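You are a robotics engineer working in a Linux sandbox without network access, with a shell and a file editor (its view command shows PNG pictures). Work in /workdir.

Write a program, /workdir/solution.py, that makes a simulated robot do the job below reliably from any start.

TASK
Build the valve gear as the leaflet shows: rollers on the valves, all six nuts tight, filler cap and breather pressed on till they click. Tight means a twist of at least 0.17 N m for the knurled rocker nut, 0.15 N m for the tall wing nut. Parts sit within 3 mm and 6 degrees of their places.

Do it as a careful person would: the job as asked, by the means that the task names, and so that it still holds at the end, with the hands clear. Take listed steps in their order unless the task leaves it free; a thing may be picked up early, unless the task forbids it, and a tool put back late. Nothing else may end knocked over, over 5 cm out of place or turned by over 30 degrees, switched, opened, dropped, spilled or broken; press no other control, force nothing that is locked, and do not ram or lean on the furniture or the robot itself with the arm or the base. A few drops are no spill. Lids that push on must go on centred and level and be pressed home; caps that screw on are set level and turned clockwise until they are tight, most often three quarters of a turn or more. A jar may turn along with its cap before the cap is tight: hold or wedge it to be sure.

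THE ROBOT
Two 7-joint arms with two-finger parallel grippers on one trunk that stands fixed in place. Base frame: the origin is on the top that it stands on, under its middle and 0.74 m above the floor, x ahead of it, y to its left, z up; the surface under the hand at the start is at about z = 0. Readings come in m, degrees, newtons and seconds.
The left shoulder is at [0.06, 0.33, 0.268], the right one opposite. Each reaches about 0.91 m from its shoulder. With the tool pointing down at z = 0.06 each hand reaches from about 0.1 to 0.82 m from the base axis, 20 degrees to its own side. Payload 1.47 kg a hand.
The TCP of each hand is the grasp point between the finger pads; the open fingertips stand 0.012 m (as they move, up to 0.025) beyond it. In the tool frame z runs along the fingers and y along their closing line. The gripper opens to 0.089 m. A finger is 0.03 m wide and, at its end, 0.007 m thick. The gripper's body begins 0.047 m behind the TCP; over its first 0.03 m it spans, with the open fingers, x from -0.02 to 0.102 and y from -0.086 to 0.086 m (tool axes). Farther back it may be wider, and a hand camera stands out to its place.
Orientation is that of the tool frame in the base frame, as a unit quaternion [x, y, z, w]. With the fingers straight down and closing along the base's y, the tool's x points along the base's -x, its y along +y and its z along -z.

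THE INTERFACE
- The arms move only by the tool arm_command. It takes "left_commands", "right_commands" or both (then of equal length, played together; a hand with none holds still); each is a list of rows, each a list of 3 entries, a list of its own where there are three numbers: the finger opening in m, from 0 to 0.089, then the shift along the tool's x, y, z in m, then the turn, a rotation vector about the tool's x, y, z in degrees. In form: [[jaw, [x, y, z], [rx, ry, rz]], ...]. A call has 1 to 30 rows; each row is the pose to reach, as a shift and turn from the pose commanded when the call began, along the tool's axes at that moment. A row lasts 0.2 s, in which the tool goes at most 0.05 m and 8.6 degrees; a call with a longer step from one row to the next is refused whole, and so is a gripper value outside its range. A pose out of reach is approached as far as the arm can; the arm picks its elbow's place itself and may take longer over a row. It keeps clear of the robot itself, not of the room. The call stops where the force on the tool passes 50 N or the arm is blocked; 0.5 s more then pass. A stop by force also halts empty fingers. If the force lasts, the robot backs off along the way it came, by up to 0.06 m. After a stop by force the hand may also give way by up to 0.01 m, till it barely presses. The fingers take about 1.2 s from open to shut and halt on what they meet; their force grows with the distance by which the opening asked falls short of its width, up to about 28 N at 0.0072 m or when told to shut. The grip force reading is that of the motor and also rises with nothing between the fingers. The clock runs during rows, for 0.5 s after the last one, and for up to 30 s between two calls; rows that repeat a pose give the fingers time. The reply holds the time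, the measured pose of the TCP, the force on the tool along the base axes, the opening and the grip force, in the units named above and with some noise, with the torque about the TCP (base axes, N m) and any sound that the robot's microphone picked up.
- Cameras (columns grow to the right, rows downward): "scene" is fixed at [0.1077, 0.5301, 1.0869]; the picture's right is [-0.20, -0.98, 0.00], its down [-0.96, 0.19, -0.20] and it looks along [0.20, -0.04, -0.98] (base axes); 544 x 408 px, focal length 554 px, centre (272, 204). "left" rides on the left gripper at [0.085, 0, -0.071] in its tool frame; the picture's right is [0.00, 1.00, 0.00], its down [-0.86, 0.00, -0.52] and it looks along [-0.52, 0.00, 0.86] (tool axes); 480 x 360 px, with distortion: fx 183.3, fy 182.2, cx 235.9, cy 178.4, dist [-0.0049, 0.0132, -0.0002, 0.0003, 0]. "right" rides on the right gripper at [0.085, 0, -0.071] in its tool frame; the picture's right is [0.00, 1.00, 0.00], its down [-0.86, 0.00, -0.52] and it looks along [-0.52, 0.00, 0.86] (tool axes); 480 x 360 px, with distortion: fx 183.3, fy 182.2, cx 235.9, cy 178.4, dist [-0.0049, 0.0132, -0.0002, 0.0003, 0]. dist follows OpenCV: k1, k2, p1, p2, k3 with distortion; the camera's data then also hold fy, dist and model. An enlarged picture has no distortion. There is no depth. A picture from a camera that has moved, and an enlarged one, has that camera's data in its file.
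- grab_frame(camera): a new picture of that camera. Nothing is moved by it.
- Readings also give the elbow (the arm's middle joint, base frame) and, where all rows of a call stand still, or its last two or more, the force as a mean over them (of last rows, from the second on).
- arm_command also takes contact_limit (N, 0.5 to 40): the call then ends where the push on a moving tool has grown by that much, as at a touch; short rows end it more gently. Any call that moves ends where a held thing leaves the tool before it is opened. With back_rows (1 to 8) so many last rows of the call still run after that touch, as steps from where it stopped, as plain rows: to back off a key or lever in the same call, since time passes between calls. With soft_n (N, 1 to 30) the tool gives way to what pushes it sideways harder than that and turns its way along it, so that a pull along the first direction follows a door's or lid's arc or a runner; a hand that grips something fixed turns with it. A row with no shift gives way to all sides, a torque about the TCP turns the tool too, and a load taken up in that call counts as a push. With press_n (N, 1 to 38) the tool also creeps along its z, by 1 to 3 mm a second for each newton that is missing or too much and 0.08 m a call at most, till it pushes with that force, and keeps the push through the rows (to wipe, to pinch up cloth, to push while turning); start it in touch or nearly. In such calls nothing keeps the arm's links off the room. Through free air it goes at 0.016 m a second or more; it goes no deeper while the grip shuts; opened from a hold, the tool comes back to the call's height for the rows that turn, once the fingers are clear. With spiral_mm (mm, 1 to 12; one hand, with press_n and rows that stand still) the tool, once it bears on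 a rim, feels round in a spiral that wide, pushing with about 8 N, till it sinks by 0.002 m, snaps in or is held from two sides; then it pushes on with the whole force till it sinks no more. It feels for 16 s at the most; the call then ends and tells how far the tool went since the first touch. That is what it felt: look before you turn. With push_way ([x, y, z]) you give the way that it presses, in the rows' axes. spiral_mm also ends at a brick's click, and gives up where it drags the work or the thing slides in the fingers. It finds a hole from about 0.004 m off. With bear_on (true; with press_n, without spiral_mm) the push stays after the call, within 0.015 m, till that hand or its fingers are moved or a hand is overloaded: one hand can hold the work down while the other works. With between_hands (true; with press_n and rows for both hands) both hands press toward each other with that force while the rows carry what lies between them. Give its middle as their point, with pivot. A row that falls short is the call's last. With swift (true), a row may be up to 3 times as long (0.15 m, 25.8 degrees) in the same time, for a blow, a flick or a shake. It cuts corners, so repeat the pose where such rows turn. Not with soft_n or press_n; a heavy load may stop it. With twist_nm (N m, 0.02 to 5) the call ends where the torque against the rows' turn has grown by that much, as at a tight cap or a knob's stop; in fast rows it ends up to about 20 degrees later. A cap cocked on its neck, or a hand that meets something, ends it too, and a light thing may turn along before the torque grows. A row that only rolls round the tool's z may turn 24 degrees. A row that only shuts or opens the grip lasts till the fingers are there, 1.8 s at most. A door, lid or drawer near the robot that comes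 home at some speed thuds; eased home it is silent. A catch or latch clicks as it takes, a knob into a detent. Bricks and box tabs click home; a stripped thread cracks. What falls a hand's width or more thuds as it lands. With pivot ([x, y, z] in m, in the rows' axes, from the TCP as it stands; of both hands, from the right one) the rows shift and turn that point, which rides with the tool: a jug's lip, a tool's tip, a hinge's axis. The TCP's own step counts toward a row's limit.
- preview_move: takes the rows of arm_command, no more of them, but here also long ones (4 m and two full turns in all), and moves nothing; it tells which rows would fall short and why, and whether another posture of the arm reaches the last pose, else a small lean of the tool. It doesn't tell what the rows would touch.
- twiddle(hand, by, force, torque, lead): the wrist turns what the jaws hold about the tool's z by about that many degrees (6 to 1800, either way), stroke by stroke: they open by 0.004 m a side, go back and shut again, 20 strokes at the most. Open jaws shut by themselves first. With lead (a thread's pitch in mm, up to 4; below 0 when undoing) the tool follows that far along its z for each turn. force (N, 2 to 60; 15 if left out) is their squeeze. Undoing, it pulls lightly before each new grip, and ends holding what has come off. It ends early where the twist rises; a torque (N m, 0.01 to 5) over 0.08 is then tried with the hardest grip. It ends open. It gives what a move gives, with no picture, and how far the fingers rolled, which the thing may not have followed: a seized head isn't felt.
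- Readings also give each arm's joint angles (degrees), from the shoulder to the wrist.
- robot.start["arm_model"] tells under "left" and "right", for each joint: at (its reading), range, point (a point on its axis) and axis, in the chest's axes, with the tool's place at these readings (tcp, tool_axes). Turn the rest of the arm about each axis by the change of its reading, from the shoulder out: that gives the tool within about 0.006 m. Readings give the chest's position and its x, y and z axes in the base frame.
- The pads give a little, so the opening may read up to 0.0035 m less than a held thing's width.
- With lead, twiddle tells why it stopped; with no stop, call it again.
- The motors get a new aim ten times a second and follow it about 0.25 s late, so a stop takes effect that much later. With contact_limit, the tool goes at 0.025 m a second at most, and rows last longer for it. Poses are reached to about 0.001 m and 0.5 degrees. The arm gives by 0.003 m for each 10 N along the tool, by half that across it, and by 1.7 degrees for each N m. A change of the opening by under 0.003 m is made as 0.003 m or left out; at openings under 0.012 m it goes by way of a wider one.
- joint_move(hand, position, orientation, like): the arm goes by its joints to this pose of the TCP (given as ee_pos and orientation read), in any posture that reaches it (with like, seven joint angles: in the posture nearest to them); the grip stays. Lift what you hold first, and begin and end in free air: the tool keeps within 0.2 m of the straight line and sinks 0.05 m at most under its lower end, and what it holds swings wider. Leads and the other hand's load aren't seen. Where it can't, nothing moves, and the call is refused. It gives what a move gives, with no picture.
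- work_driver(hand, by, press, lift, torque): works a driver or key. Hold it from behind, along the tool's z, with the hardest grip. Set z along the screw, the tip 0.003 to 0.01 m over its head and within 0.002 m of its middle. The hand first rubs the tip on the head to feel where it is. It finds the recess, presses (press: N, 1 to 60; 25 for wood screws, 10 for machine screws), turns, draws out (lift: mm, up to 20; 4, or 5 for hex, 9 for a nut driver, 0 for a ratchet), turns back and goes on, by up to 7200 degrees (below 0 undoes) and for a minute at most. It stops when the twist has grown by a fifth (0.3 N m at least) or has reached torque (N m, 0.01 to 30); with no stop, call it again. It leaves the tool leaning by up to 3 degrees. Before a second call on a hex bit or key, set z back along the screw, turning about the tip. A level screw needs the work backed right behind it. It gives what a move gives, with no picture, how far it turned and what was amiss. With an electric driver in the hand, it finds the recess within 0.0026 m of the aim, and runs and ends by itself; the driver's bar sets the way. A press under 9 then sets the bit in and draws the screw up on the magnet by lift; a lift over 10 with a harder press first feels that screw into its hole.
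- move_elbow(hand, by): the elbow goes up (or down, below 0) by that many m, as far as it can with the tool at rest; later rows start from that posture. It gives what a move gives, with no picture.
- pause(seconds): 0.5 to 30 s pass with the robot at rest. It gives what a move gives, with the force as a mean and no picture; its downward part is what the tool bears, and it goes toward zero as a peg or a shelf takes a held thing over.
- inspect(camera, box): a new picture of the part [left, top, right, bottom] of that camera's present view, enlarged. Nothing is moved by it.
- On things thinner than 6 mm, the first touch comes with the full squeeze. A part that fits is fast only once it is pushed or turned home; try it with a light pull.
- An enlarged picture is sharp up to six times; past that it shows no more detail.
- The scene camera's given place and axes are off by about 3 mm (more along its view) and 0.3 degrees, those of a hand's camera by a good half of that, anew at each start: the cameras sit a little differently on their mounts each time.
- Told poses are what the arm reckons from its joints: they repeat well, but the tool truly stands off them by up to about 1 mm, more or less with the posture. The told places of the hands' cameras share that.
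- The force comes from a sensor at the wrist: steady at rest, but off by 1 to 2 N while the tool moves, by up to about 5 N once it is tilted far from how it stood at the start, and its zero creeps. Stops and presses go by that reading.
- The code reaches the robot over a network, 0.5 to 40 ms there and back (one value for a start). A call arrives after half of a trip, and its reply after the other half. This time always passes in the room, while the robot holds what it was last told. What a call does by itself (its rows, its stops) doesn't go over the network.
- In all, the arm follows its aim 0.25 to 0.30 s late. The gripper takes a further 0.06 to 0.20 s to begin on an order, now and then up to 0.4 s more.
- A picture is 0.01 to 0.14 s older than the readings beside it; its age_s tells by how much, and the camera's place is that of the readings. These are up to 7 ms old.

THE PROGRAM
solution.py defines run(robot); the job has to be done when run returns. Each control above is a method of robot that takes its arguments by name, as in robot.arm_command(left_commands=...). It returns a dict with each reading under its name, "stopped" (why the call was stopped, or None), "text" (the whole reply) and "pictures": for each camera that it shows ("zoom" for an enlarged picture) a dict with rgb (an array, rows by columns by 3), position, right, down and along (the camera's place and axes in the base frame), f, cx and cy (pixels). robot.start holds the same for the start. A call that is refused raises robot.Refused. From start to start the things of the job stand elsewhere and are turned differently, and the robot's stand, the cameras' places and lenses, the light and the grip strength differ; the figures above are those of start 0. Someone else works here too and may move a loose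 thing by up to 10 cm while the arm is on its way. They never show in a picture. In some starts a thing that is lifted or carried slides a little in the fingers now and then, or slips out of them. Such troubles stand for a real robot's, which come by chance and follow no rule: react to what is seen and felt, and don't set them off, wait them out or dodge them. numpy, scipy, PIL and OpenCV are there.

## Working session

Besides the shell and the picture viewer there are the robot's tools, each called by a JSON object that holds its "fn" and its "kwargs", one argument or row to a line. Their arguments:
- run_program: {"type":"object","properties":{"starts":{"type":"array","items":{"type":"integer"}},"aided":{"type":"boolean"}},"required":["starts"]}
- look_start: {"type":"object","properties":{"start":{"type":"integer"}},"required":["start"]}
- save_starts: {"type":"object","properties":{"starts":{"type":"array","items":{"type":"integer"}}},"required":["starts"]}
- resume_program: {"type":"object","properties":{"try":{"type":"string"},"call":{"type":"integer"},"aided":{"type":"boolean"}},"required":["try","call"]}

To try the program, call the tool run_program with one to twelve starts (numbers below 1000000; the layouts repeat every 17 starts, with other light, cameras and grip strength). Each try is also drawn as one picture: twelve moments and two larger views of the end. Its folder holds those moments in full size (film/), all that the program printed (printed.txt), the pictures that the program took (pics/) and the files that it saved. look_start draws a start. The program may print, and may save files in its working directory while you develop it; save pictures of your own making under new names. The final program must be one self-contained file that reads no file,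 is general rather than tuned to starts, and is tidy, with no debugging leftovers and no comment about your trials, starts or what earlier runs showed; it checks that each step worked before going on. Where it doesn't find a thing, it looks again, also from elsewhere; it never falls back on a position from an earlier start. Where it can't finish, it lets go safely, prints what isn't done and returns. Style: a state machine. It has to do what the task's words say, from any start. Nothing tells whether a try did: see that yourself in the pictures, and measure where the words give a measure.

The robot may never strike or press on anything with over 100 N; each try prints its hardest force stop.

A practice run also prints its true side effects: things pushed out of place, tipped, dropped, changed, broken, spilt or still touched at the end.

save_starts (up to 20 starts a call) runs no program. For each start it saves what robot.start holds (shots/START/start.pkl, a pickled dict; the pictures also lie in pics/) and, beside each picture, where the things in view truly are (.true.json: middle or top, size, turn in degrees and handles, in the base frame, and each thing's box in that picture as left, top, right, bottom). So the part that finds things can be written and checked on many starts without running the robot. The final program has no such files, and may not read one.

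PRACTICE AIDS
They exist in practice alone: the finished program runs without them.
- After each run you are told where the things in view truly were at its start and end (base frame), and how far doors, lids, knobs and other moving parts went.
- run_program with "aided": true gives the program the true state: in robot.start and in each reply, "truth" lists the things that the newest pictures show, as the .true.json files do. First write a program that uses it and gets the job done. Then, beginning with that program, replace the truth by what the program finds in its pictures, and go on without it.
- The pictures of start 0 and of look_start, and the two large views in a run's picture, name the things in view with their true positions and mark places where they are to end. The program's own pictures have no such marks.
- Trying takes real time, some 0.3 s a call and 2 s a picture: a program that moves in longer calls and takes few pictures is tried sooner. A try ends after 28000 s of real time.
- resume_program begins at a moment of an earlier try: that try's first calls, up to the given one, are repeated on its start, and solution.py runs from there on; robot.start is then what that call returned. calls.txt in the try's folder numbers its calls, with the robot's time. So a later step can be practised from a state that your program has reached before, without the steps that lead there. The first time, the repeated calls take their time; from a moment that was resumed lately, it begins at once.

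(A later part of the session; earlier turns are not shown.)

View /workdir/v/a.png

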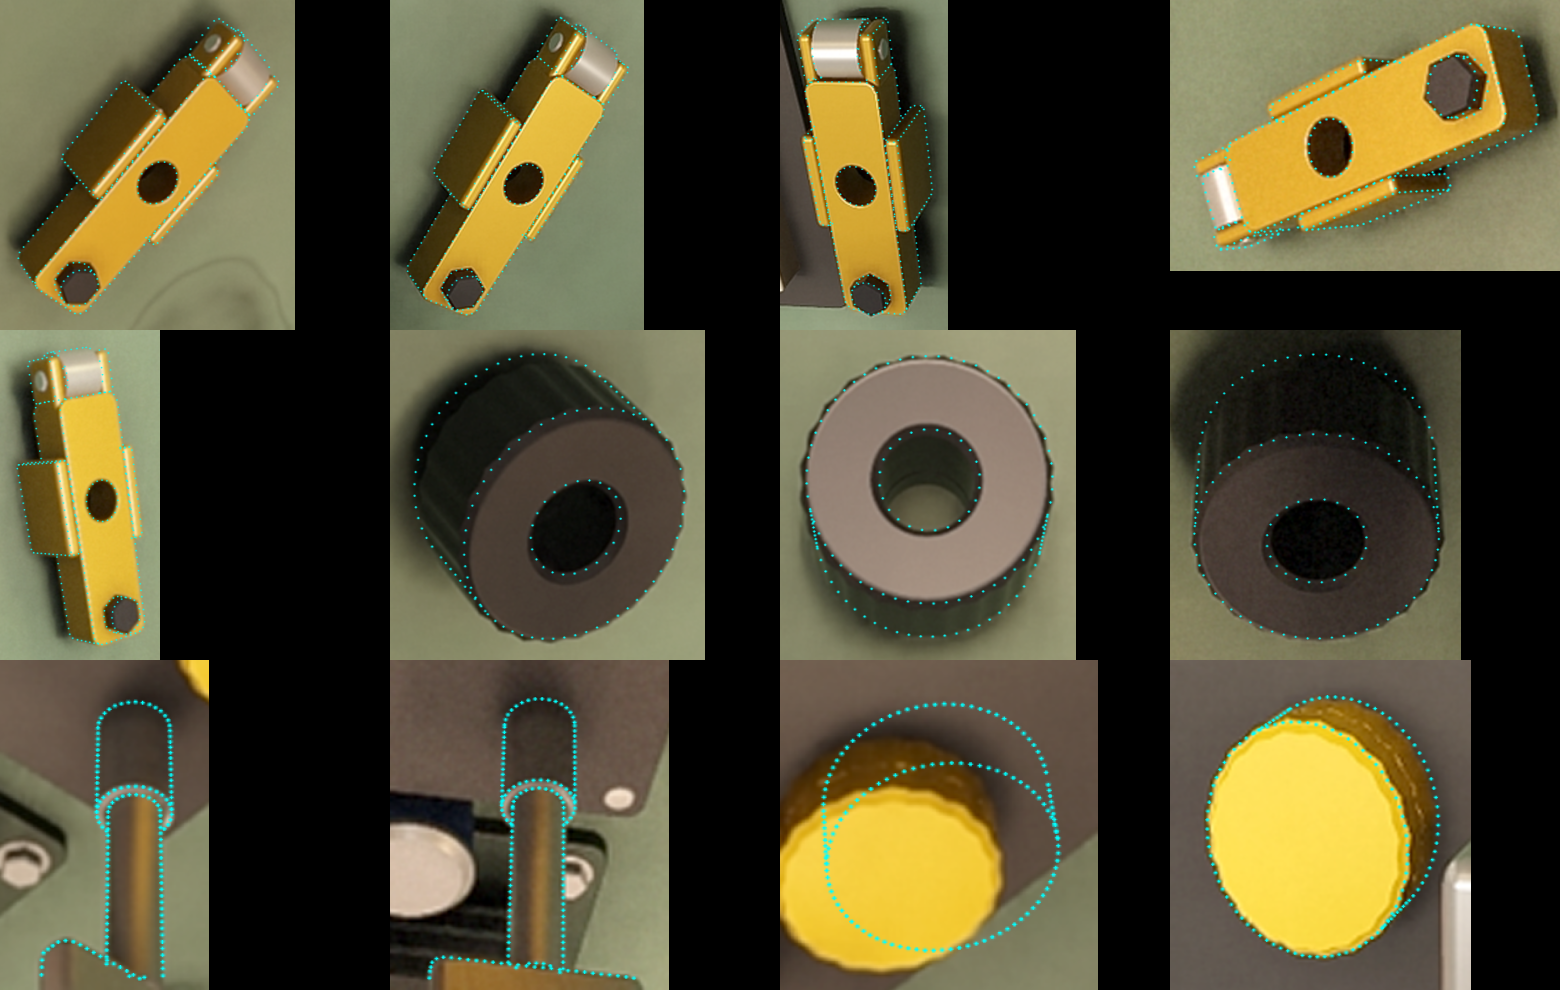

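```bash
cd /workdir; ls; ls dev dev/src; wc -l dev/src/*.py; cat dev/src/10_math.py dev/src/15_dbg.py dev/src/20_shapes.py
```

```text
dev
pics
py
runs
shots
solution.py
start0
v
dev:
__pycache__
base.py
build.py
calib0.py
calib1.py
dv.py
geo.py
k12.npy
kin.py
lib.py
mont.py
src
t_survey.py
truth.pkl
vt.py

dev/src:
10_math.py
15_dbg.py
20_shapes.py
30_tables.py
40_vision.py
45_bench.py
50_arm.py
55_moves.py
   88 dev/src/10_math.py
    9 dev/src/15_dbg.py
  222 dev/src/20_shapes.py
   88 dev/src/30_tables.py
  185 dev/src/40_vision.py
   57 dev/src/45_bench.py
  106 dev/src/50_arm.py
  202 dev/src/55_moves.py
  957 total
"""Builds the valve gear shown on the leaflet.

The hand camera finds every part by fitting its known shape to the edges in the pictures.
A state machine takes the parts in the leaflet's order through: find, pick, fit, fasten, check.
Lengths are in metres and angles in degrees, except in the tables of shapes (millimetres).
"""
import os; os.environ['OPENBLAS_NUM_THREADS'] = '1'  #DBG
import itertools
from dataclasses import dataclass, field
from functools import cached_property, lru_cache

import cv2
import numpy as np
from scipy.spatial.transform import Rotation

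cv2.setNumThreads(1)
MM = 0.001
X, Y, Z = np.eye(3)


# ---------------------------------------------------------------- poses (4 x 4 matrices)

def pose(place=(0, 0, 0), axes=None):
    T = np.eye(4)
    T[:3, 3] = place
    if axes is not None:
        T[:3, :3] = axes
    return T


def spin(vector):
    """The rotation matrix of a rotation vector in degrees."""
    return Rotation.from_rotvec(vector, degrees=True).as_matrix()


def spin_of(axes):
    return Rotation.from_matrix(axes[:3, :3]).as_rotvec(degrees=True)


def turn(axis, degrees):
    return pose(axes=spin(axis * degrees))


def shift(x=0.0, y=0.0, z=0.0):
    return pose((x, y, z))


def inverse(T):
    return pose(-T[:3, :3].T @ T[:3, 3], T[:3, :3].T)


def carry(T, points):
    return np.asarray(points) @ T[:3, :3].T + T[:3, 3]


def nudge(T, step, about):
    """T after a shift step[:3] and a turn step[3:] (radians) about a point."""
    R = Rotation.from_rotvec(step[3:]).as_matrix()
    return pose(about + step[:3] - R @ about, R) @ T


def unit(v):
    return v / np.maximum(np.linalg.norm(v, axis=-1, keepdims=True), 1e-12)


def span(a, b=0.0):
    return float(np.linalg.norm(np.subtract(a, b)))


def wrap(degrees):
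    return (degrees + 180) % 360 - 180


def yaw_of(T):
    return float(np.degrees(np.arctan2(T[1, 0], T[0, 0])))


def angle(a, b):
    return float(np.degrees(np.arccos(np.clip(unit(a) @ unit(b), -1, 1))))


def tilt_of(T):
    return angle(T[:3, 2], Z)


def tool_down(yaw, pitch=0.0):
    """The tool pointing down with its camera towards yaw; a positive pitch lifts the camera's side."""
    return turn(Z, yaw) @ turn(Y, -pitch) @ turn(X, 180)
import time as _time, os as _os, pickle as _pickle  #DBG
_T0 = _time.time()  #DBG
def say(*a): print(*a, file=open('log.txt', 'a'))  #DBG
def show(T): return f'({T[0,3]*1e3:.1f},{T[1,3]*1e3:.1f},{T[2,3]*1e3:.1f}) yaw {yaw_of(T):.1f} tilt {min(tilt_of(T), 180 - tilt_of(T)):.1f}{"v" if tilt_of(T) > 90 else ""}'  #DBG
def trace(arm, rows, options): open('trace.txt', 'a').write(f"{arm.reply['t']:.1f} {_time.time()-_T0:.0f} {arm.side[0]} n{len(rows)} {options or ''} {show(arm.T)} w{arm.width} F{arm.force.tolist()} T{arm.reply[arm.side+'_torque']} q{np.round(arm.q).astype(int).tolist()} " + ' | '.join(l[:300] for l in arm.reply['text'].split('\n') if not l.startswith(('left', 'right', 'chest', 't:'))) + '\n')  #DBG
def note_picture(arm, p, reply):  #DBG
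    p.name = int(max((f.split('_')[0] for f in _os.listdir('pics')), key=int))  #DBG
    p.truth = reply.get('truth')  #DBG
    open('pictures.txt', 'a').write(repr(dict(n=p.name, t=arm.reply['t'], tool=arm.T.round(5).tolist(), width=arm.width, mount=arm.mount.round(5).tolist(), truth=p.truth)) + '\n')  #DBG


# ---------------------------------------------------------------- solids and shapes

@dataclass
class Solid:
    """A rounded rectangle drawn out along its own z; a cylinder when the rounding is full."""
    T: np.ndarray
    half: np.ndarray
    radius: float
    colour: str


def block(xs, ys, zs, colour, radius=0.0):
    ends = np.array([xs, ys, zs], float) * MM
    return Solid(pose(ends.mean(1)), np.abs(ends[:, 1] - ends[:, 0]) / 2, radius * MM, colour)


def slab(x, y, length, width, zs, colour, radius=0.0):
    return block((x - length / 2, x + length / 2), (y - width / 2, y + width / 2), zs, colour, radius)


def drum(x, y, diameter, zs, colour):
    return slab(x, y, diameter, diameter, zs, colour, diameter / 2)


def moved(T, solid):
    return Solid(T @ solid.T, solid.half, solid.radius, solid.colour)


class Solids:
    """Many solids as arrays, for distances and lines of sight."""

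    def __init__(self, frames, half, radius, opaque):
        self.frames, self.half, self.radius, self.opaque = frames, half, radius, opaque

    @staticmethod
    def of(solids):
        return Solids(np.array([s.T for s in solids]).reshape(-1, 4, 4),
                      np.array([s.half for s in solids]).reshape(-1, 3),
                      np.array([s.radius for s in solids]), np.array([s.colour != "clear" for s in solids], bool))

    def __add__(self, other):
        return Solids(*(np.concatenate([getattr(self, k), getattr(other, k)])
                        for k in ("frames", "half", "radius", "opaque")))

    def __getitem__(self, which):
        return Solids(self.frames[which], self.half[which], self.radius[which], self.opaque[which])

    def __len__(self):
        return len(self.radius)

    def at(self, T):
        return Solids(T @ self.frames, self.half, self.radius, self.opaque)

    def local(self, points):
        return (points[None] - self.frames[:, None, :3, 3]) @ self.frames[:, :3, :3]

    def distances(self, points):
        """Signed distance from each solid (rows) to each point (columns)."""
        q = np.abs(self.local(points)) - self.half[:, None]
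        r = self.radius[:, None]
        u, v, w = q[..., 0] + r, q[..., 1] + r, q[..., 2]
        flat = np.hypot(np.maximum(u, 0), np.maximum(v, 0)) + np.minimum(np.maximum(u, v), 0) - r
        return np.hypot(np.maximum(flat, 0), np.maximum(w, 0)) + np.minimum(np.maximum(flat, w), 0)

    def distance(self, points):
        if not len(self):
            return np.full(len(points), np.inf)
        return self.distances(points).min(0)

    def near(self, points, within):
        return self[self.distances(np.atleast_2d(points)).min(1) < within] if len(self) else self

    def hide(self, points, eye, own=None):
        """Which points are hidden from the eye; own[i] is a solid that does not count for point i."""
        if not len(self) or not len(points):
            return np.zeros(len(points), bool)
        middle = self.frames[:, :3, 3] - eye
        rays = unit(points - eye)
        along = middle @ rays.T
        close = (middle ** 2).sum(1)[:, None] - along ** 2 < (self.half ** 2).sum(1)[:, None]
        s, p = np.nonzero(close & self.opaque[:, None])
        if own is not None:
            s, p = s[own[p] != s], p[own[p] != s]
        axes = self.frames[s, :3, :3]
        start = np.einsum("ni,nij->nj", points[p] - self.frames[s, :3, 3], axes)
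        way = np.einsum("ni,nij->nj", eye - points[p], axes) + 1e-12
        is_round = self.radius[s] > 0.99 * self.half[s, :2].max(1)
        half = self.half[s] - 0.2 * MM - np.outer(np.where(is_round, 0, 0.2 * self.radius[s]), (1, 1, 0))
        a, b = (-half - start) / way, (half - start) / way
        enter, leave = np.maximum(np.minimum(a, b).max(1), 0), np.minimum(np.maximum(a, b).min(1), 1)
        t = np.clip(-(start * way)[:, :2].sum(1) / (way[:, :2] ** 2).sum(1), enter, leave)
        off_axis = np.linalg.norm((start + t[:, None] * way)[:, :2], axis=1)
        hit = (enter < leave) & (~is_round | (off_axis < half[:, 0]))
        return np.bincount(p[hit], minlength=len(points)) > 0


def outline(solid, step):
    """Points round a solid's cross-section, about a step apart, and the outward normals there."""
    a, b = solid.half[:2] - solid.radius
    points, normals = [], []
    for k, (sx, sy) in enumerate(((1, 1), (-1, 1), (-1, -1), (1, -1))):
        n = int(np.ceil(np.pi / 2 * solid.radius / step))
        for t in (k + (np.arange(n) + 0.5) / max(n, 1)) * np.pi / 2:
            normals.append(np.array([np.cos(t), np.sin(t), 0]))
            points.append(np.array([sx * a, sy * b, 0]) + solid.radius * normals[-1])
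        normal = np.round(spin(Z * 90 * (k + 1)) @ X)
        length = 2 * (b if k % 2 else a)
        n = int(round(length / step))
        for t in (np.arange(n) + 0.5) / max(n, 1):
            normals.append(normal)
            points.append(np.array([sx * a, sy * b, 0]) + solid.radius * normal + t * length * np.cross(Z, normal))
    return np.array(points), np.array(normals)


def spread(half, step):
    n = max(1, int(round(2 * half / step)))
    return ((np.arange(n) + 0.5) / n * 2 - 1) * half


class Shape:
    """Solids and the rims of their holes, sampled into edge points and skin points.

    holes: (x, y, z, diameter, +1 or -1 for the way that the face looks), in millimetres.
    """

    def __init__(self, solids, holes=(), step=1.5):
        self.list, self.solids, self.step = solids, Solids.of(solids), step * MM
        self.holes = np.array(holes, float).reshape(-1, 5) * (MM, MM, MM, MM, 1)

    @cached_property
    def edges(self):
        """Rows of: point, tangent, the normals of the two faces that meet there, is-smooth, solid's index."""
        rows = []

        def add(T, point, tangent, one, other, smooth, index):
            parts = np.broadcast_arrays(point, tangent, one, other)
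            rows.append(np.column_stack([carry(T, parts[0])] + [v @ T[:3, :3].T for v in parts[1:]]
                                        + [np.tile((smooth, index), (len(parts[0]), 1))]))

        for i, s in enumerate(self.list):
            if s.colour == "clear":
                continue
            points, normals = outline(s, self.step)
            for side in (-1, 1):
                add(s.T, points + side * s.half[2] * Z, np.cross(Z, normals), normals, side * Z, 0, i)
            heights = np.outer(spread(s.half[2], self.step), Z)
            facet = 10 if s.radius else 90
            for t in np.arange(facet / 2, 360, facet):
                normal, one, other = (spin(Z * (t + d)) @ X for d in (0, -facet / 2, facet / 2))
                foot = np.sign(normal) * (s.half - s.radius) + s.radius * normal
                add(s.T, foot * (1, 1, 0) + heights, Z, one, other, s.radius > 0, i)
        for x, y, z, diameter, side in self.holes:
            points, normals = outline(drum(0, 0, diameter / MM, (0, 0), ""), self.step)
            add(shift(x, y, z), points, np.cross(Z, normals), side * Z, side * Z, 0, -1)
        rows = np.vstack(rows)
        point, one, other = rows[:, :3], rows[:, 6:9], rows[:, 9:12]
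        buried = self.solids.distance(point) < -0.1 * MM
        flush = np.zeros(len(rows), bool)
        for a, b in ((one, other), (other, one)):
            flush |= ((self.solids.distance(point + 0.2 * MM * (a - b)) < 0) & (rows[:, 13] >= 0)
                      & (self.solids.distance(point + 0.2 * MM * (a + b)) > 0) & (rows[:, 12] == 0)
                      & (self.solids.distance(point + 0.2 * MM * (b - a)) > 0))
        return rows[~buried & ~flush]

    @cached_property
    def skin(self):
        """Points on the outer surface, their normals, colours and solids' indices."""
        points, normals, owners = [], [], []
        step = 1.4 * self.step
        for i, s in enumerate(self.list):
            rim, out = outline(s, step)
            grid = np.array([(x, y, 0) for x in spread(s.half[0], step) for y in spread(s.half[1], step)])
            grid = grid[self.solids[[i]].distance(carry(s.T, grid)) < 0]
            faces = [(rim + z * Z, out) for z in spread(s.half[2], step)]
            faces += [(grid + side * s.half[2] * Z, np.tile(side * Z, (len(grid), 1))) for side in (-1, 1)]
            for p, n in faces:
                points.append(carry(s.T, p))
                normals.append(n @ s.T[:3, :3].T)
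                owners.append(np.full(len(p), i))
        points, normals, owners = np.vstack(points), np.vstack(normals), np.concatenate(owners)
        keep = self.solids.distance(points + 0.2 * MM * normals) > 0
        for x, y, z, diameter, _ in self.holes:
            keep &= (np.hypot(points[:, 0] - x, points[:, 1] - y) > diameter / 2) | (abs(points[:, 2] - z) > 0.1 * MM)
        colours = np.array([s.colour for s in self.list])[owners]
        return points[keep], normals[keep], colours[keep], owners[keep]

    @cached_property
    def cloud(self):
        """Points all over the surface, corners included, for collision checks."""
        return np.vstack([self.skin[0], self.edges[self.edges[:, 12] == 0, :3]])

    @cached_property
    def centre(self):
        return (self.cloud.min(0) + self.cloud.max(0)) / 2

    @cached_property
    def reach(self):
        return float(np.linalg.norm(self.cloud - self.centre, axis=1).max())

    def edges_seen(self, T, eye, others=None):
        """Points and tangents of the edges that an eye sees when the shape is at T."""
        e, own_eye = self.edges, carry(inverse(T), eye)
        sight = own_eye - e[:, :3]
        one, other = (e[:, 6:9] * sight).sum(1) > 0, (e[:, 9:12] * sight).sum(1) > 0
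        e = e[np.where(e[:, 12] > 0, one != other, one | other)]
        e = e[~self.solids.hide(e[:, :3], own_eye, e[:, 13])]
        points, tangents = carry(T, e[:, :3]), e[:, 3:6] @ T[:3, :3].T
        seen = ~others.hide(points, eye) if others is not None else slice(None)
        return points[seen], tangents[seen]

    def skin_seen(self, T, eye, others=None):
        """Points, colours and weights (the share of their area that faces the eye) of the skin in view."""
        points, normals, colours, owners = self.skin
        own_eye = carry(inverse(T), eye)
        facing = (normals * unit(own_eye - points)).sum(1)
        seen = np.nonzero((facing > 0.15) & (colours != "clear"))[0]
        seen = seen[~self.solids.hide(points[seen], own_eye, owners[seen])]
        if others is not None:
            seen = seen[~others.hide(carry(T, points[seen]), eye)]
        return carry(T, points[seen]), colours[seen], facing[seen]
```

```bash
cd /workdir; cat dev/src/30_tables.py dev/src/40_vision.py
```

```text
# ---------------------------------------------------------------- the things of the job (millimetres)
# A part's frame has its origin in the middle of its underside and z up as it is fitted.
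# The station's frame is the head's: on the bench under its middle, the pushrods towards +x.

VALVES = (-60, -20, 20, 60)
END_STUDS = (-96, 96)

ROD = Shape([drum(0, 0, 8, (0, 70), "steel")])
GUIDE = Shape([slab(0, 0, 16, 58, (0, 10), "cream", 4)],
              [(0, y, z, 9, side) for y in (-20, 20) for z, side in ((0, -1), (10, 1))])
ROCKER = Shape([block((-21, 30), (-7.5, 7.5), (6, 16), "gold"),
                *(block((-10, 10), (s * 7.5, s * 10.5), (0, 16), "gold") for s in (-1, 1)),
                *(block((-30, -21), (s * 4.5, s * 7.5), (6, 16), "gold") for s in (-1, 1)),
                moved(shift(-26 * MM, 0, 11 * MM) @ turn(X, 90), drum(0, 0, 10, (-4, 4), "steel")),
                drum(25, 0, 8.6, (16, 19.5), "black")],
               [(0, 0, 16, 9, 1), (0, 0, 6, 9, -1)])
NUT = Shape([drum(0, 0, 22, (4, 15), "black"), drum(0, 0, 13.5, (0, 4), "black")],
            [(0, 0, 15, 9, 1), (0, 0, 0, 9, -1)], 1.2)
GASKET = Shape([*(block((s * 39, s * 47), (-76, 76), (0, 4), "cork") for s in (-1, 1)),
                *(block((-47, 47), (s * 76, s * 106), (0, 4), "cork") for s in (-1, 1))],
               [(0, y, z, 7, side) for y in END_STUDS for z, side in ((0, -1), (4, 1))], 2.5)
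COVER = Shape([*(block((-47, 47), (s * 78, s * 106), (0, 5), "red") for s in (-1, 1)),
               *(block((s * 41, s * 47), (-78, 78), (0, 5), "red") for s in (-1, 1)),
               slab(0, 0, 84, 158, (5, 63), "clear"),
               *(block((s * 39, s * 43), (-80, 80), (60, 64), "red") for s in (-1, 1)),
               *(block((-39, 39), (s * 76, s * 80), (60, 64), "red") for s in (-1, 1)),
               drum(0, 0, 28, (64, 86), "red"), drum(0, -52, 14, (64, 75), "red")],
              [(0, y, 5, 7, 1) for y in END_STUDS], 2.5)
WING_NUT = Shape([drum(0, 0, 14, (0, 10), "steel"), drum(0, 0, 10, (10, 64), "steel"),
                  slab(0, 0, 40, 8, (64, 80), "steel")])
CAP = Shape([drum(0, 0, 37.4, (0, 16), "yellow")], [(0, 0, 0, 28, -1)])
BREATHER = Shape([drum(0, 0, 17.5, (0, 11), "black"), drum(0, 0, 24, (11, 29), "blue"),
                  drum(0, 0, 24, (29, 33), "steel")])

HEAD = Shape([slab(0, 0, 120, 230, (0, 4), "dark", 4), slab(0, 0, 96, 214, (4, 50), "steel", 8),
              *(slab(0, y, 14, 14, (50, 84), "steel") for y in VALVES),
              *(drum(0, y, 8, (84, 107), "steel") for y in VALVES),
              *(drum(-25, y, 20, (50, 77), "blue") for y in VALVES),
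              *(drum(-25, y, 22, (77, 80), "black") for y in VALVES),
              *(drum(-25, y, 7, (80, 84), "steel") for y in VALVES),
              *(drum(0, y, 6, (50, 75), "steel") for y in END_STUDS)],
             [(25, y, 50, 8.8, 1) for y in VALVES], 2.5)
HOLDER = Shape([slab(0, -221, 125, 158, (0, 22), "dark", 4)], step=3)
TRAY = Shape([slab(5, 221, 140, 157, (0, 4), "dark", 4),
              *(slab(40, 221 + y, 44, 14, (4, 12), "cream") for y in VALVES),
              *(drum(40, 221 + y, 6, (12, 22), "steel") for y in VALVES),
              *(drum(-36, 221 + y, 6, (4, 12), "steel") for y in VALVES)], step=2.5)
RACK = Shape([slab(160, 186, 100, 224, (0, 4), "dark", 4),
              *(slab(160, 186 + y, 94, 10, (4, 12), "cream") for y in (-85, 85)),
              *(drum(160, 186 + y, 5, (12, 22), "steel") for y in END_STUDS)], step=2.5)
LEAFLET = Shape([moved(shift(0.245, 0, 0) @ turn(Y, 25), block((0, 6), (-210, 210), (0, 310), "cream"))], step=10)


# ---------------------------------------------------------------- the gripper (tool frame)

CAMERA = pose((0.085, 0, -0.071), spin(Y * -31.2) @ spin(Z * 90))
WIDEST = 0.089


def fingertip(opening):
    """How far the fingertips stand beyond the TCP."""
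    return np.sqrt(0.0547 ** 2 - (opening / 2 - 0.0088) ** 2) - 0.0294


def strut(a, b, width, thickness):
    """A link of the gripper between two points (y, z)."""
    (ya, za), (yb, zb) = a, b
    lean = np.degrees(np.arctan2(ya - yb, zb - za))
    return moved(shift(0, ya * MM, za * MM) @ turn(X, lean),
                 slab(0, 0, width, thickness, (-4, span(a, b) + 4), "black"))


@lru_cache(maxsize=None)
def gripper(opening_mm, shut_to_mm=None):
    """The gripper's solids; with shut_to_mm, all that its fingers sweep while they shut that far."""
    half, tip = opening_mm / 2, fingertip(opening_mm * MM) / MM
    inner = half if shut_to_mm is None else shut_to_mm / 2
    solids = [block((-24, 35), (-54, 54), (-150, -46), "steel"), block((-58, -24), (-35, 35), (-150, -78), "black"),
              drum(0, 0, 90, (-290, -150), "steel"), block((66, 103), (-20, 20), (-112, -54), "clear"),
              block((35, 70), (-20, 20), (-150, -95), "clear")]
    for s in (-1, 1):
        solids += [block((-15, 15), (s * inner, s * (half + 7)), (tip - 38, tip), "black"),
                   block((-8, 8), (s * (half + 7), s * (half + 13.5)), (tip - 45, tip - 8), "black"),
                   strut((s * (half + 8), tip - 44), (s * (half + 44), tip - 68), 22, 16),
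                   strut((s * (half + 8), tip - 44), (s * 20, -68), 26, 12)]
    return Solids.of(solids)


# ---------------------------------------------------------------- pictures

class Picture:
    """A picture with its camera. `mount` corrects the told camera frame; `hand` is what the gripper hides."""

    def __init__(self, data, mount=None, hand=None):
        self.rgb, self.hand = np.asarray(data["rgb"], np.uint8), hand
        u, _, vt = np.linalg.svd(np.array([data["right"], data["down"], data["along"]], float).T)
        self.told = pose(data["position"], u @ vt)
        self.T = self.told if mount is None else self.told @ mount
        self.f = np.array([data["f"], data.get("fy", data["f"])], float)
        self.middle = np.array([data["cx"], data["cy"]], float) - 0.5
        self.dist = data.get("dist")
        self.size, self.spreads = np.array(self.rgb.shape[1::-1]), {}

    @property
    def eye(self):
        return self.T[:3, 3]

    def project(self, points):
        v = (np.asarray(points) - self.eye) @ self.T[:3, :3]
        xy = v[..., :2] / np.maximum(v[..., 2:], 1e-3)
        if self.dist is not None:
            r2 = np.minimum((xy ** 2).sum(-1, keepdims=True), 4.0)
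            xy = xy * (1 + r2 * (self.dist[0] + r2 * self.dist[1]))
        return xy * self.f + self.middle

    def ray(self, pixel):
        return unit(self.T[:3, :3] @ np.append((np.asarray(pixel) - self.middle) / self.f, 1))

    def inside(self, pixels, border=3):
        return ((pixels >= border) & (pixels <= self.size - 1 - border)).all(-1)

    def scale(self, point):
        """Pixels to the metre at that point."""
        return self.f[0] / max((point - self.eye) @ self.T[:3, 2], 0.02)

    def blockers(self, others):
        if self.hand is None or others is None:
            return others if self.hand is None else self.hand
        return others + self.hand

    @cached_property
    def tones(self):
        """The picture on a logarithmic scale, on which edges count alike in light and in shade."""
        return np.log(cv2.GaussianBlur(self.rgb.astype(np.float32), (0, 0), 0.9) + 18)

    @cached_property
    def ridges(self):
        """Thin lines along the edges, as two channels that hold twice the edge's direction."""
        gx, gy = (cv2.Sobel(self.tones, cv2.CV_32F, dx, 1 - dx, scale=0.125) for dx in (1, 0))
        xx, yy, xy = (gx * gx).sum(2), (gy * gy).sum(2), (gx * gy).sum(2)
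        power, way = xx + yy, 0.5 * np.arctan2(2 * xy, xx - yy)
        here = np.dstack(np.meshgrid(*map(np.arange, self.size)))
        across = np.dstack([np.cos(way), np.sin(way)])
        crest = (power >= sample(power, here + across)) & (power > sample(power, here - across))
        weight = crest * np.abs(across).max(2) / (power + EDGE_CONTRAST ** 2)
        return np.dstack([(xx - yy) * weight, 2 * xy * weight]).astype(np.float32)

    def spread_ridges(self, sigma):
        sigma = max(0.8, round(sigma * 2) / 2)
        if sigma not in self.spreads:
            blurred = cv2.GaussianBlur(self.ridges, (0, 0), sigma) * np.float32(2.6 * sigma)
            self.spreads[sigma] = blurred / np.maximum(1, np.linalg.norm(blurred, axis=2, keepdims=True))
        return self.spreads[sigma]

    def outline(self, shape, T, others=None):
        """The shape's visible edge points, their pixels and the edges' normals in the picture."""
        points, tangents = shape.edges_seen(T, self.eye, self.blockers(others))
        pixels = self.project(points)
        along = self.project(points + 0.1 * MM * tangents) - pixels
        keep = self.inside(pixels) & (np.linalg.norm(along, axis=1) > 0.02 * MM * self.scale(T[:3, 3]))
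        return points[keep], pixels[keep], unit(along[keep]) @ np.array([[0, 1], [-1, 0]])

    def edges_across(self, pixels, normals, tolerance):
        """For each pixel, the offset along its normal of the likeliest edge, and a weight from 0 to 1."""
        n = int(np.clip(np.ceil(2.5 * tolerance) + 2, 4, 30))
        offsets = np.arange(-n, n + 1) * max(1.0, 2.5 * tolerance / (n - 2))
        line = pixels[:, None] + offsets[:, None] * normals[:, None]
        aside = 1.5 * normals[:, None, ::-1] * (1, -1)
        left, middle, right = (sample(self.tones, line + k * aside) for k in (-1, 0, 1))
        profile = (left + middle + right) / 3
        across = np.linalg.norm(profile[:, 2:] - profile[:, :-2], axis=2) / (offsets[2] - offsets[0])
        along = np.linalg.norm(right - left, axis=2)[:, 2:-2] / 3
        before, peak, after = across[:, :-2], across[:, 1:-1], across[:, 2:]
        where = offsets[2:-2] + (offsets[1] - offsets[0]) * np.clip(
            0.5 * (before - after) / np.minimum(before - 2 * peak + after, -1e-9), -0.5, 0.5)
        strength = (peak >= before) & (peak > after)
        strength = strength * peak ** 2 / (peak ** 2 + EDGE_CONTRAST ** 2 + 3 * along ** 2)
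        merit = strength * (peak + 1e-9) ** 0.25 * np.exp(-0.5 * (where / tolerance) ** 2)
        best = np.arange(len(pixels)), merit.argmax(1)
        return where[best], strength[best] * np.exp(-0.5 * (where[best] / tolerance) ** 2)


EDGE_CONTRAST = 0.04


def sample(image, pixels):
    at = np.asarray(pixels, np.float32)
    return cv2.remap(image, at[..., 0], at[..., 1], cv2.INTER_LINEAR, borderMode=cv2.BORDER_REPLICATE)


# ---------------------------------------------------------------- fitting a shape to pictures

def edge_equations(picture, shape, T, others, tolerance):
    """Normal equations for a small move of the shape about its centre, the edges' weights summed, and their count."""
    centre = carry(T, shape.centre)
    points, pixels, normals = picture.outline(shape, T, others)
    if len(points) < 6:
        return np.zeros((6, 6)), np.zeros(6), 0.0, 0
    scale = picture.scale(centre)
    offsets, weights = picture.edges_across(pixels, normals, max(tolerance * scale, 0.9))
    slope = np.stack([((picture.project(points + 1e-5 * a) - pixels) * normals).sum(1) for a in (X, Y, Z)], 1) / 1e-5
    J = np.hstack([slope, np.cross(points - centre, slope)])
    noise = max(0.5, 0.2 * MM * scale) ** 2 * max(1.0, len(points) / 40)
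    return (J.T * weights) @ J / noise, (J.T * weights) @ offsets / noise, weights.sum(), len(points)


def stiffness(slack, axes=np.eye(3)):
    """The weight of a belief that a pose is right to within slack (3 lengths in mm, 3 angles) along some axes."""
    B = np.kron(np.eye(2), axes[:3, :3])
    return B @ np.diag(1 / np.append(np.array(slack[:3]) * MM, np.radians(slack[3:])) ** 2) @ B.T


def difference(T, start, shape):
    return np.append(carry(T, shape.centre) - carry(start, shape.centre), np.radians(spin_of(T @ inverse(start))))


def refine(pictures, shape, T, belief, others=None, prior=None, tolerances=(1.5, 1.0, 0.7, 0.5, 0.35, 0.35)):
    """Moves the shape from T till its edges lie on those in the pictures; gives the pose and the share that fit."""
    prior = T if prior is None else prior
    share = 0.0
    for tolerance in tolerances:
        A, b, found, count = (sum(v) for v in zip(*(edge_equations(p, shape, T, others, tolerance * MM)
                                                    for p in pictures)))
        step = np.linalg.solve(A + belief, b - belief @ difference(T, prior, shape))
        T = nudge(T, step, carry(T, shape.centre))
        share = found / max(count, 25)
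    return T, share


def box_of_shifts(reach, step, axes=np.eye(3)):
    """A grid of shifts out to reach (three lengths, mm) along some axes."""
    ranges = [np.arange(-int(r / step), int(r / step) + 1) * step * MM for r in reach]
    return np.stack(np.meshgrid(*ranges), -1).reshape(-1, 3) @ axes[:3, :3].T


def edge_scores(picture, shape, T, shifts, blur, others):
    """For each shift of the shape, how well its edges lie on the picture's, summed; and the number of edge points."""
    centre = carry(T, shape.centre)
    _, pixels, normals = picture.outline(shape, T, others)
    if not len(pixels):
        return np.zeros(len(shifts)), 0
    every = max(1, len(pixels) // (150 if len(shifts) > 1 else 2000))
    count, pixels, (nx, ny) = len(pixels), pixels[::every], normals[::every].T
    moves = picture.project(centre + shifts) - picture.project(centre)
    found = sample(picture.spread_ridges(blur * picture.scale(centre)), moves[:, None] + pixels)
    return (found[..., 0] @ (nx * nx - ny * ny) + found[..., 1] @ (2 * nx * ny)) * count / len(pixels), count


def slide(pictures, shape, T, shifts, blur, others=None):
    """T moved by whichever of the shifts suits the edges best."""
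    scores = sum(edge_scores(p, shape, T, shifts, blur * MM, others)[0] for p in pictures)
    return pose(shifts[np.argmax(scores)]) @ T


def calibrate(pictures, station):
    """Fits the head's pose and the error in the camera's mounting to pictures of the head from several sides."""
    level = stiffness((50, 50, 0.5, 0.15, 0.15, 5))
    views = [slide([p], HEAD, station, box_of_shifts((7, 7, 0), 1), 1.2) for p in pictures]
    views = [refine([p], HEAD, T, stiffness((5, 5, 3, 0.3, 0.3, 1)))[0] for p, T in zip(pictures, views)]
    prior = shift(*station[:2, 3]) @ turn(Z, yaw_of(station))
    A, b = np.zeros((12, 12)), np.zeros(12)
    A[:6, :6], A[6:, 6:] = level, stiffness((1.7, 1.7, 1.7, 0.2, 0.2, 0.2))
    for picture, T in zip(pictures, views):
        measured = edge_equations(picture, HEAD, T, None, 0.4 * MM)[0]
        weight = np.linalg.inv(np.linalg.inv(measured + np.eye(6)) + np.linalg.inv(stiffness((0.6,) * 3 + (0.1,) * 3)))
        R, arm = picture.told[:3, :3], carry(T, HEAD.centre) - picture.eye
        J = np.hstack([np.eye(6), -np.block([[R, np.cross(R.T, arm).T], [np.zeros((3, 3)), R]])])
        A, b = A + J.T @ weight @ J, b + J.T @ weight @ difference(T, prior, HEAD)
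        say('  head view', show(T))  #DBG
    answer = np.linalg.solve(A, b)
    return nudge(prior, answer[:6], carry(prior, HEAD.centre)), nudge(pose(), answer[6:], np.zeros(3))
```

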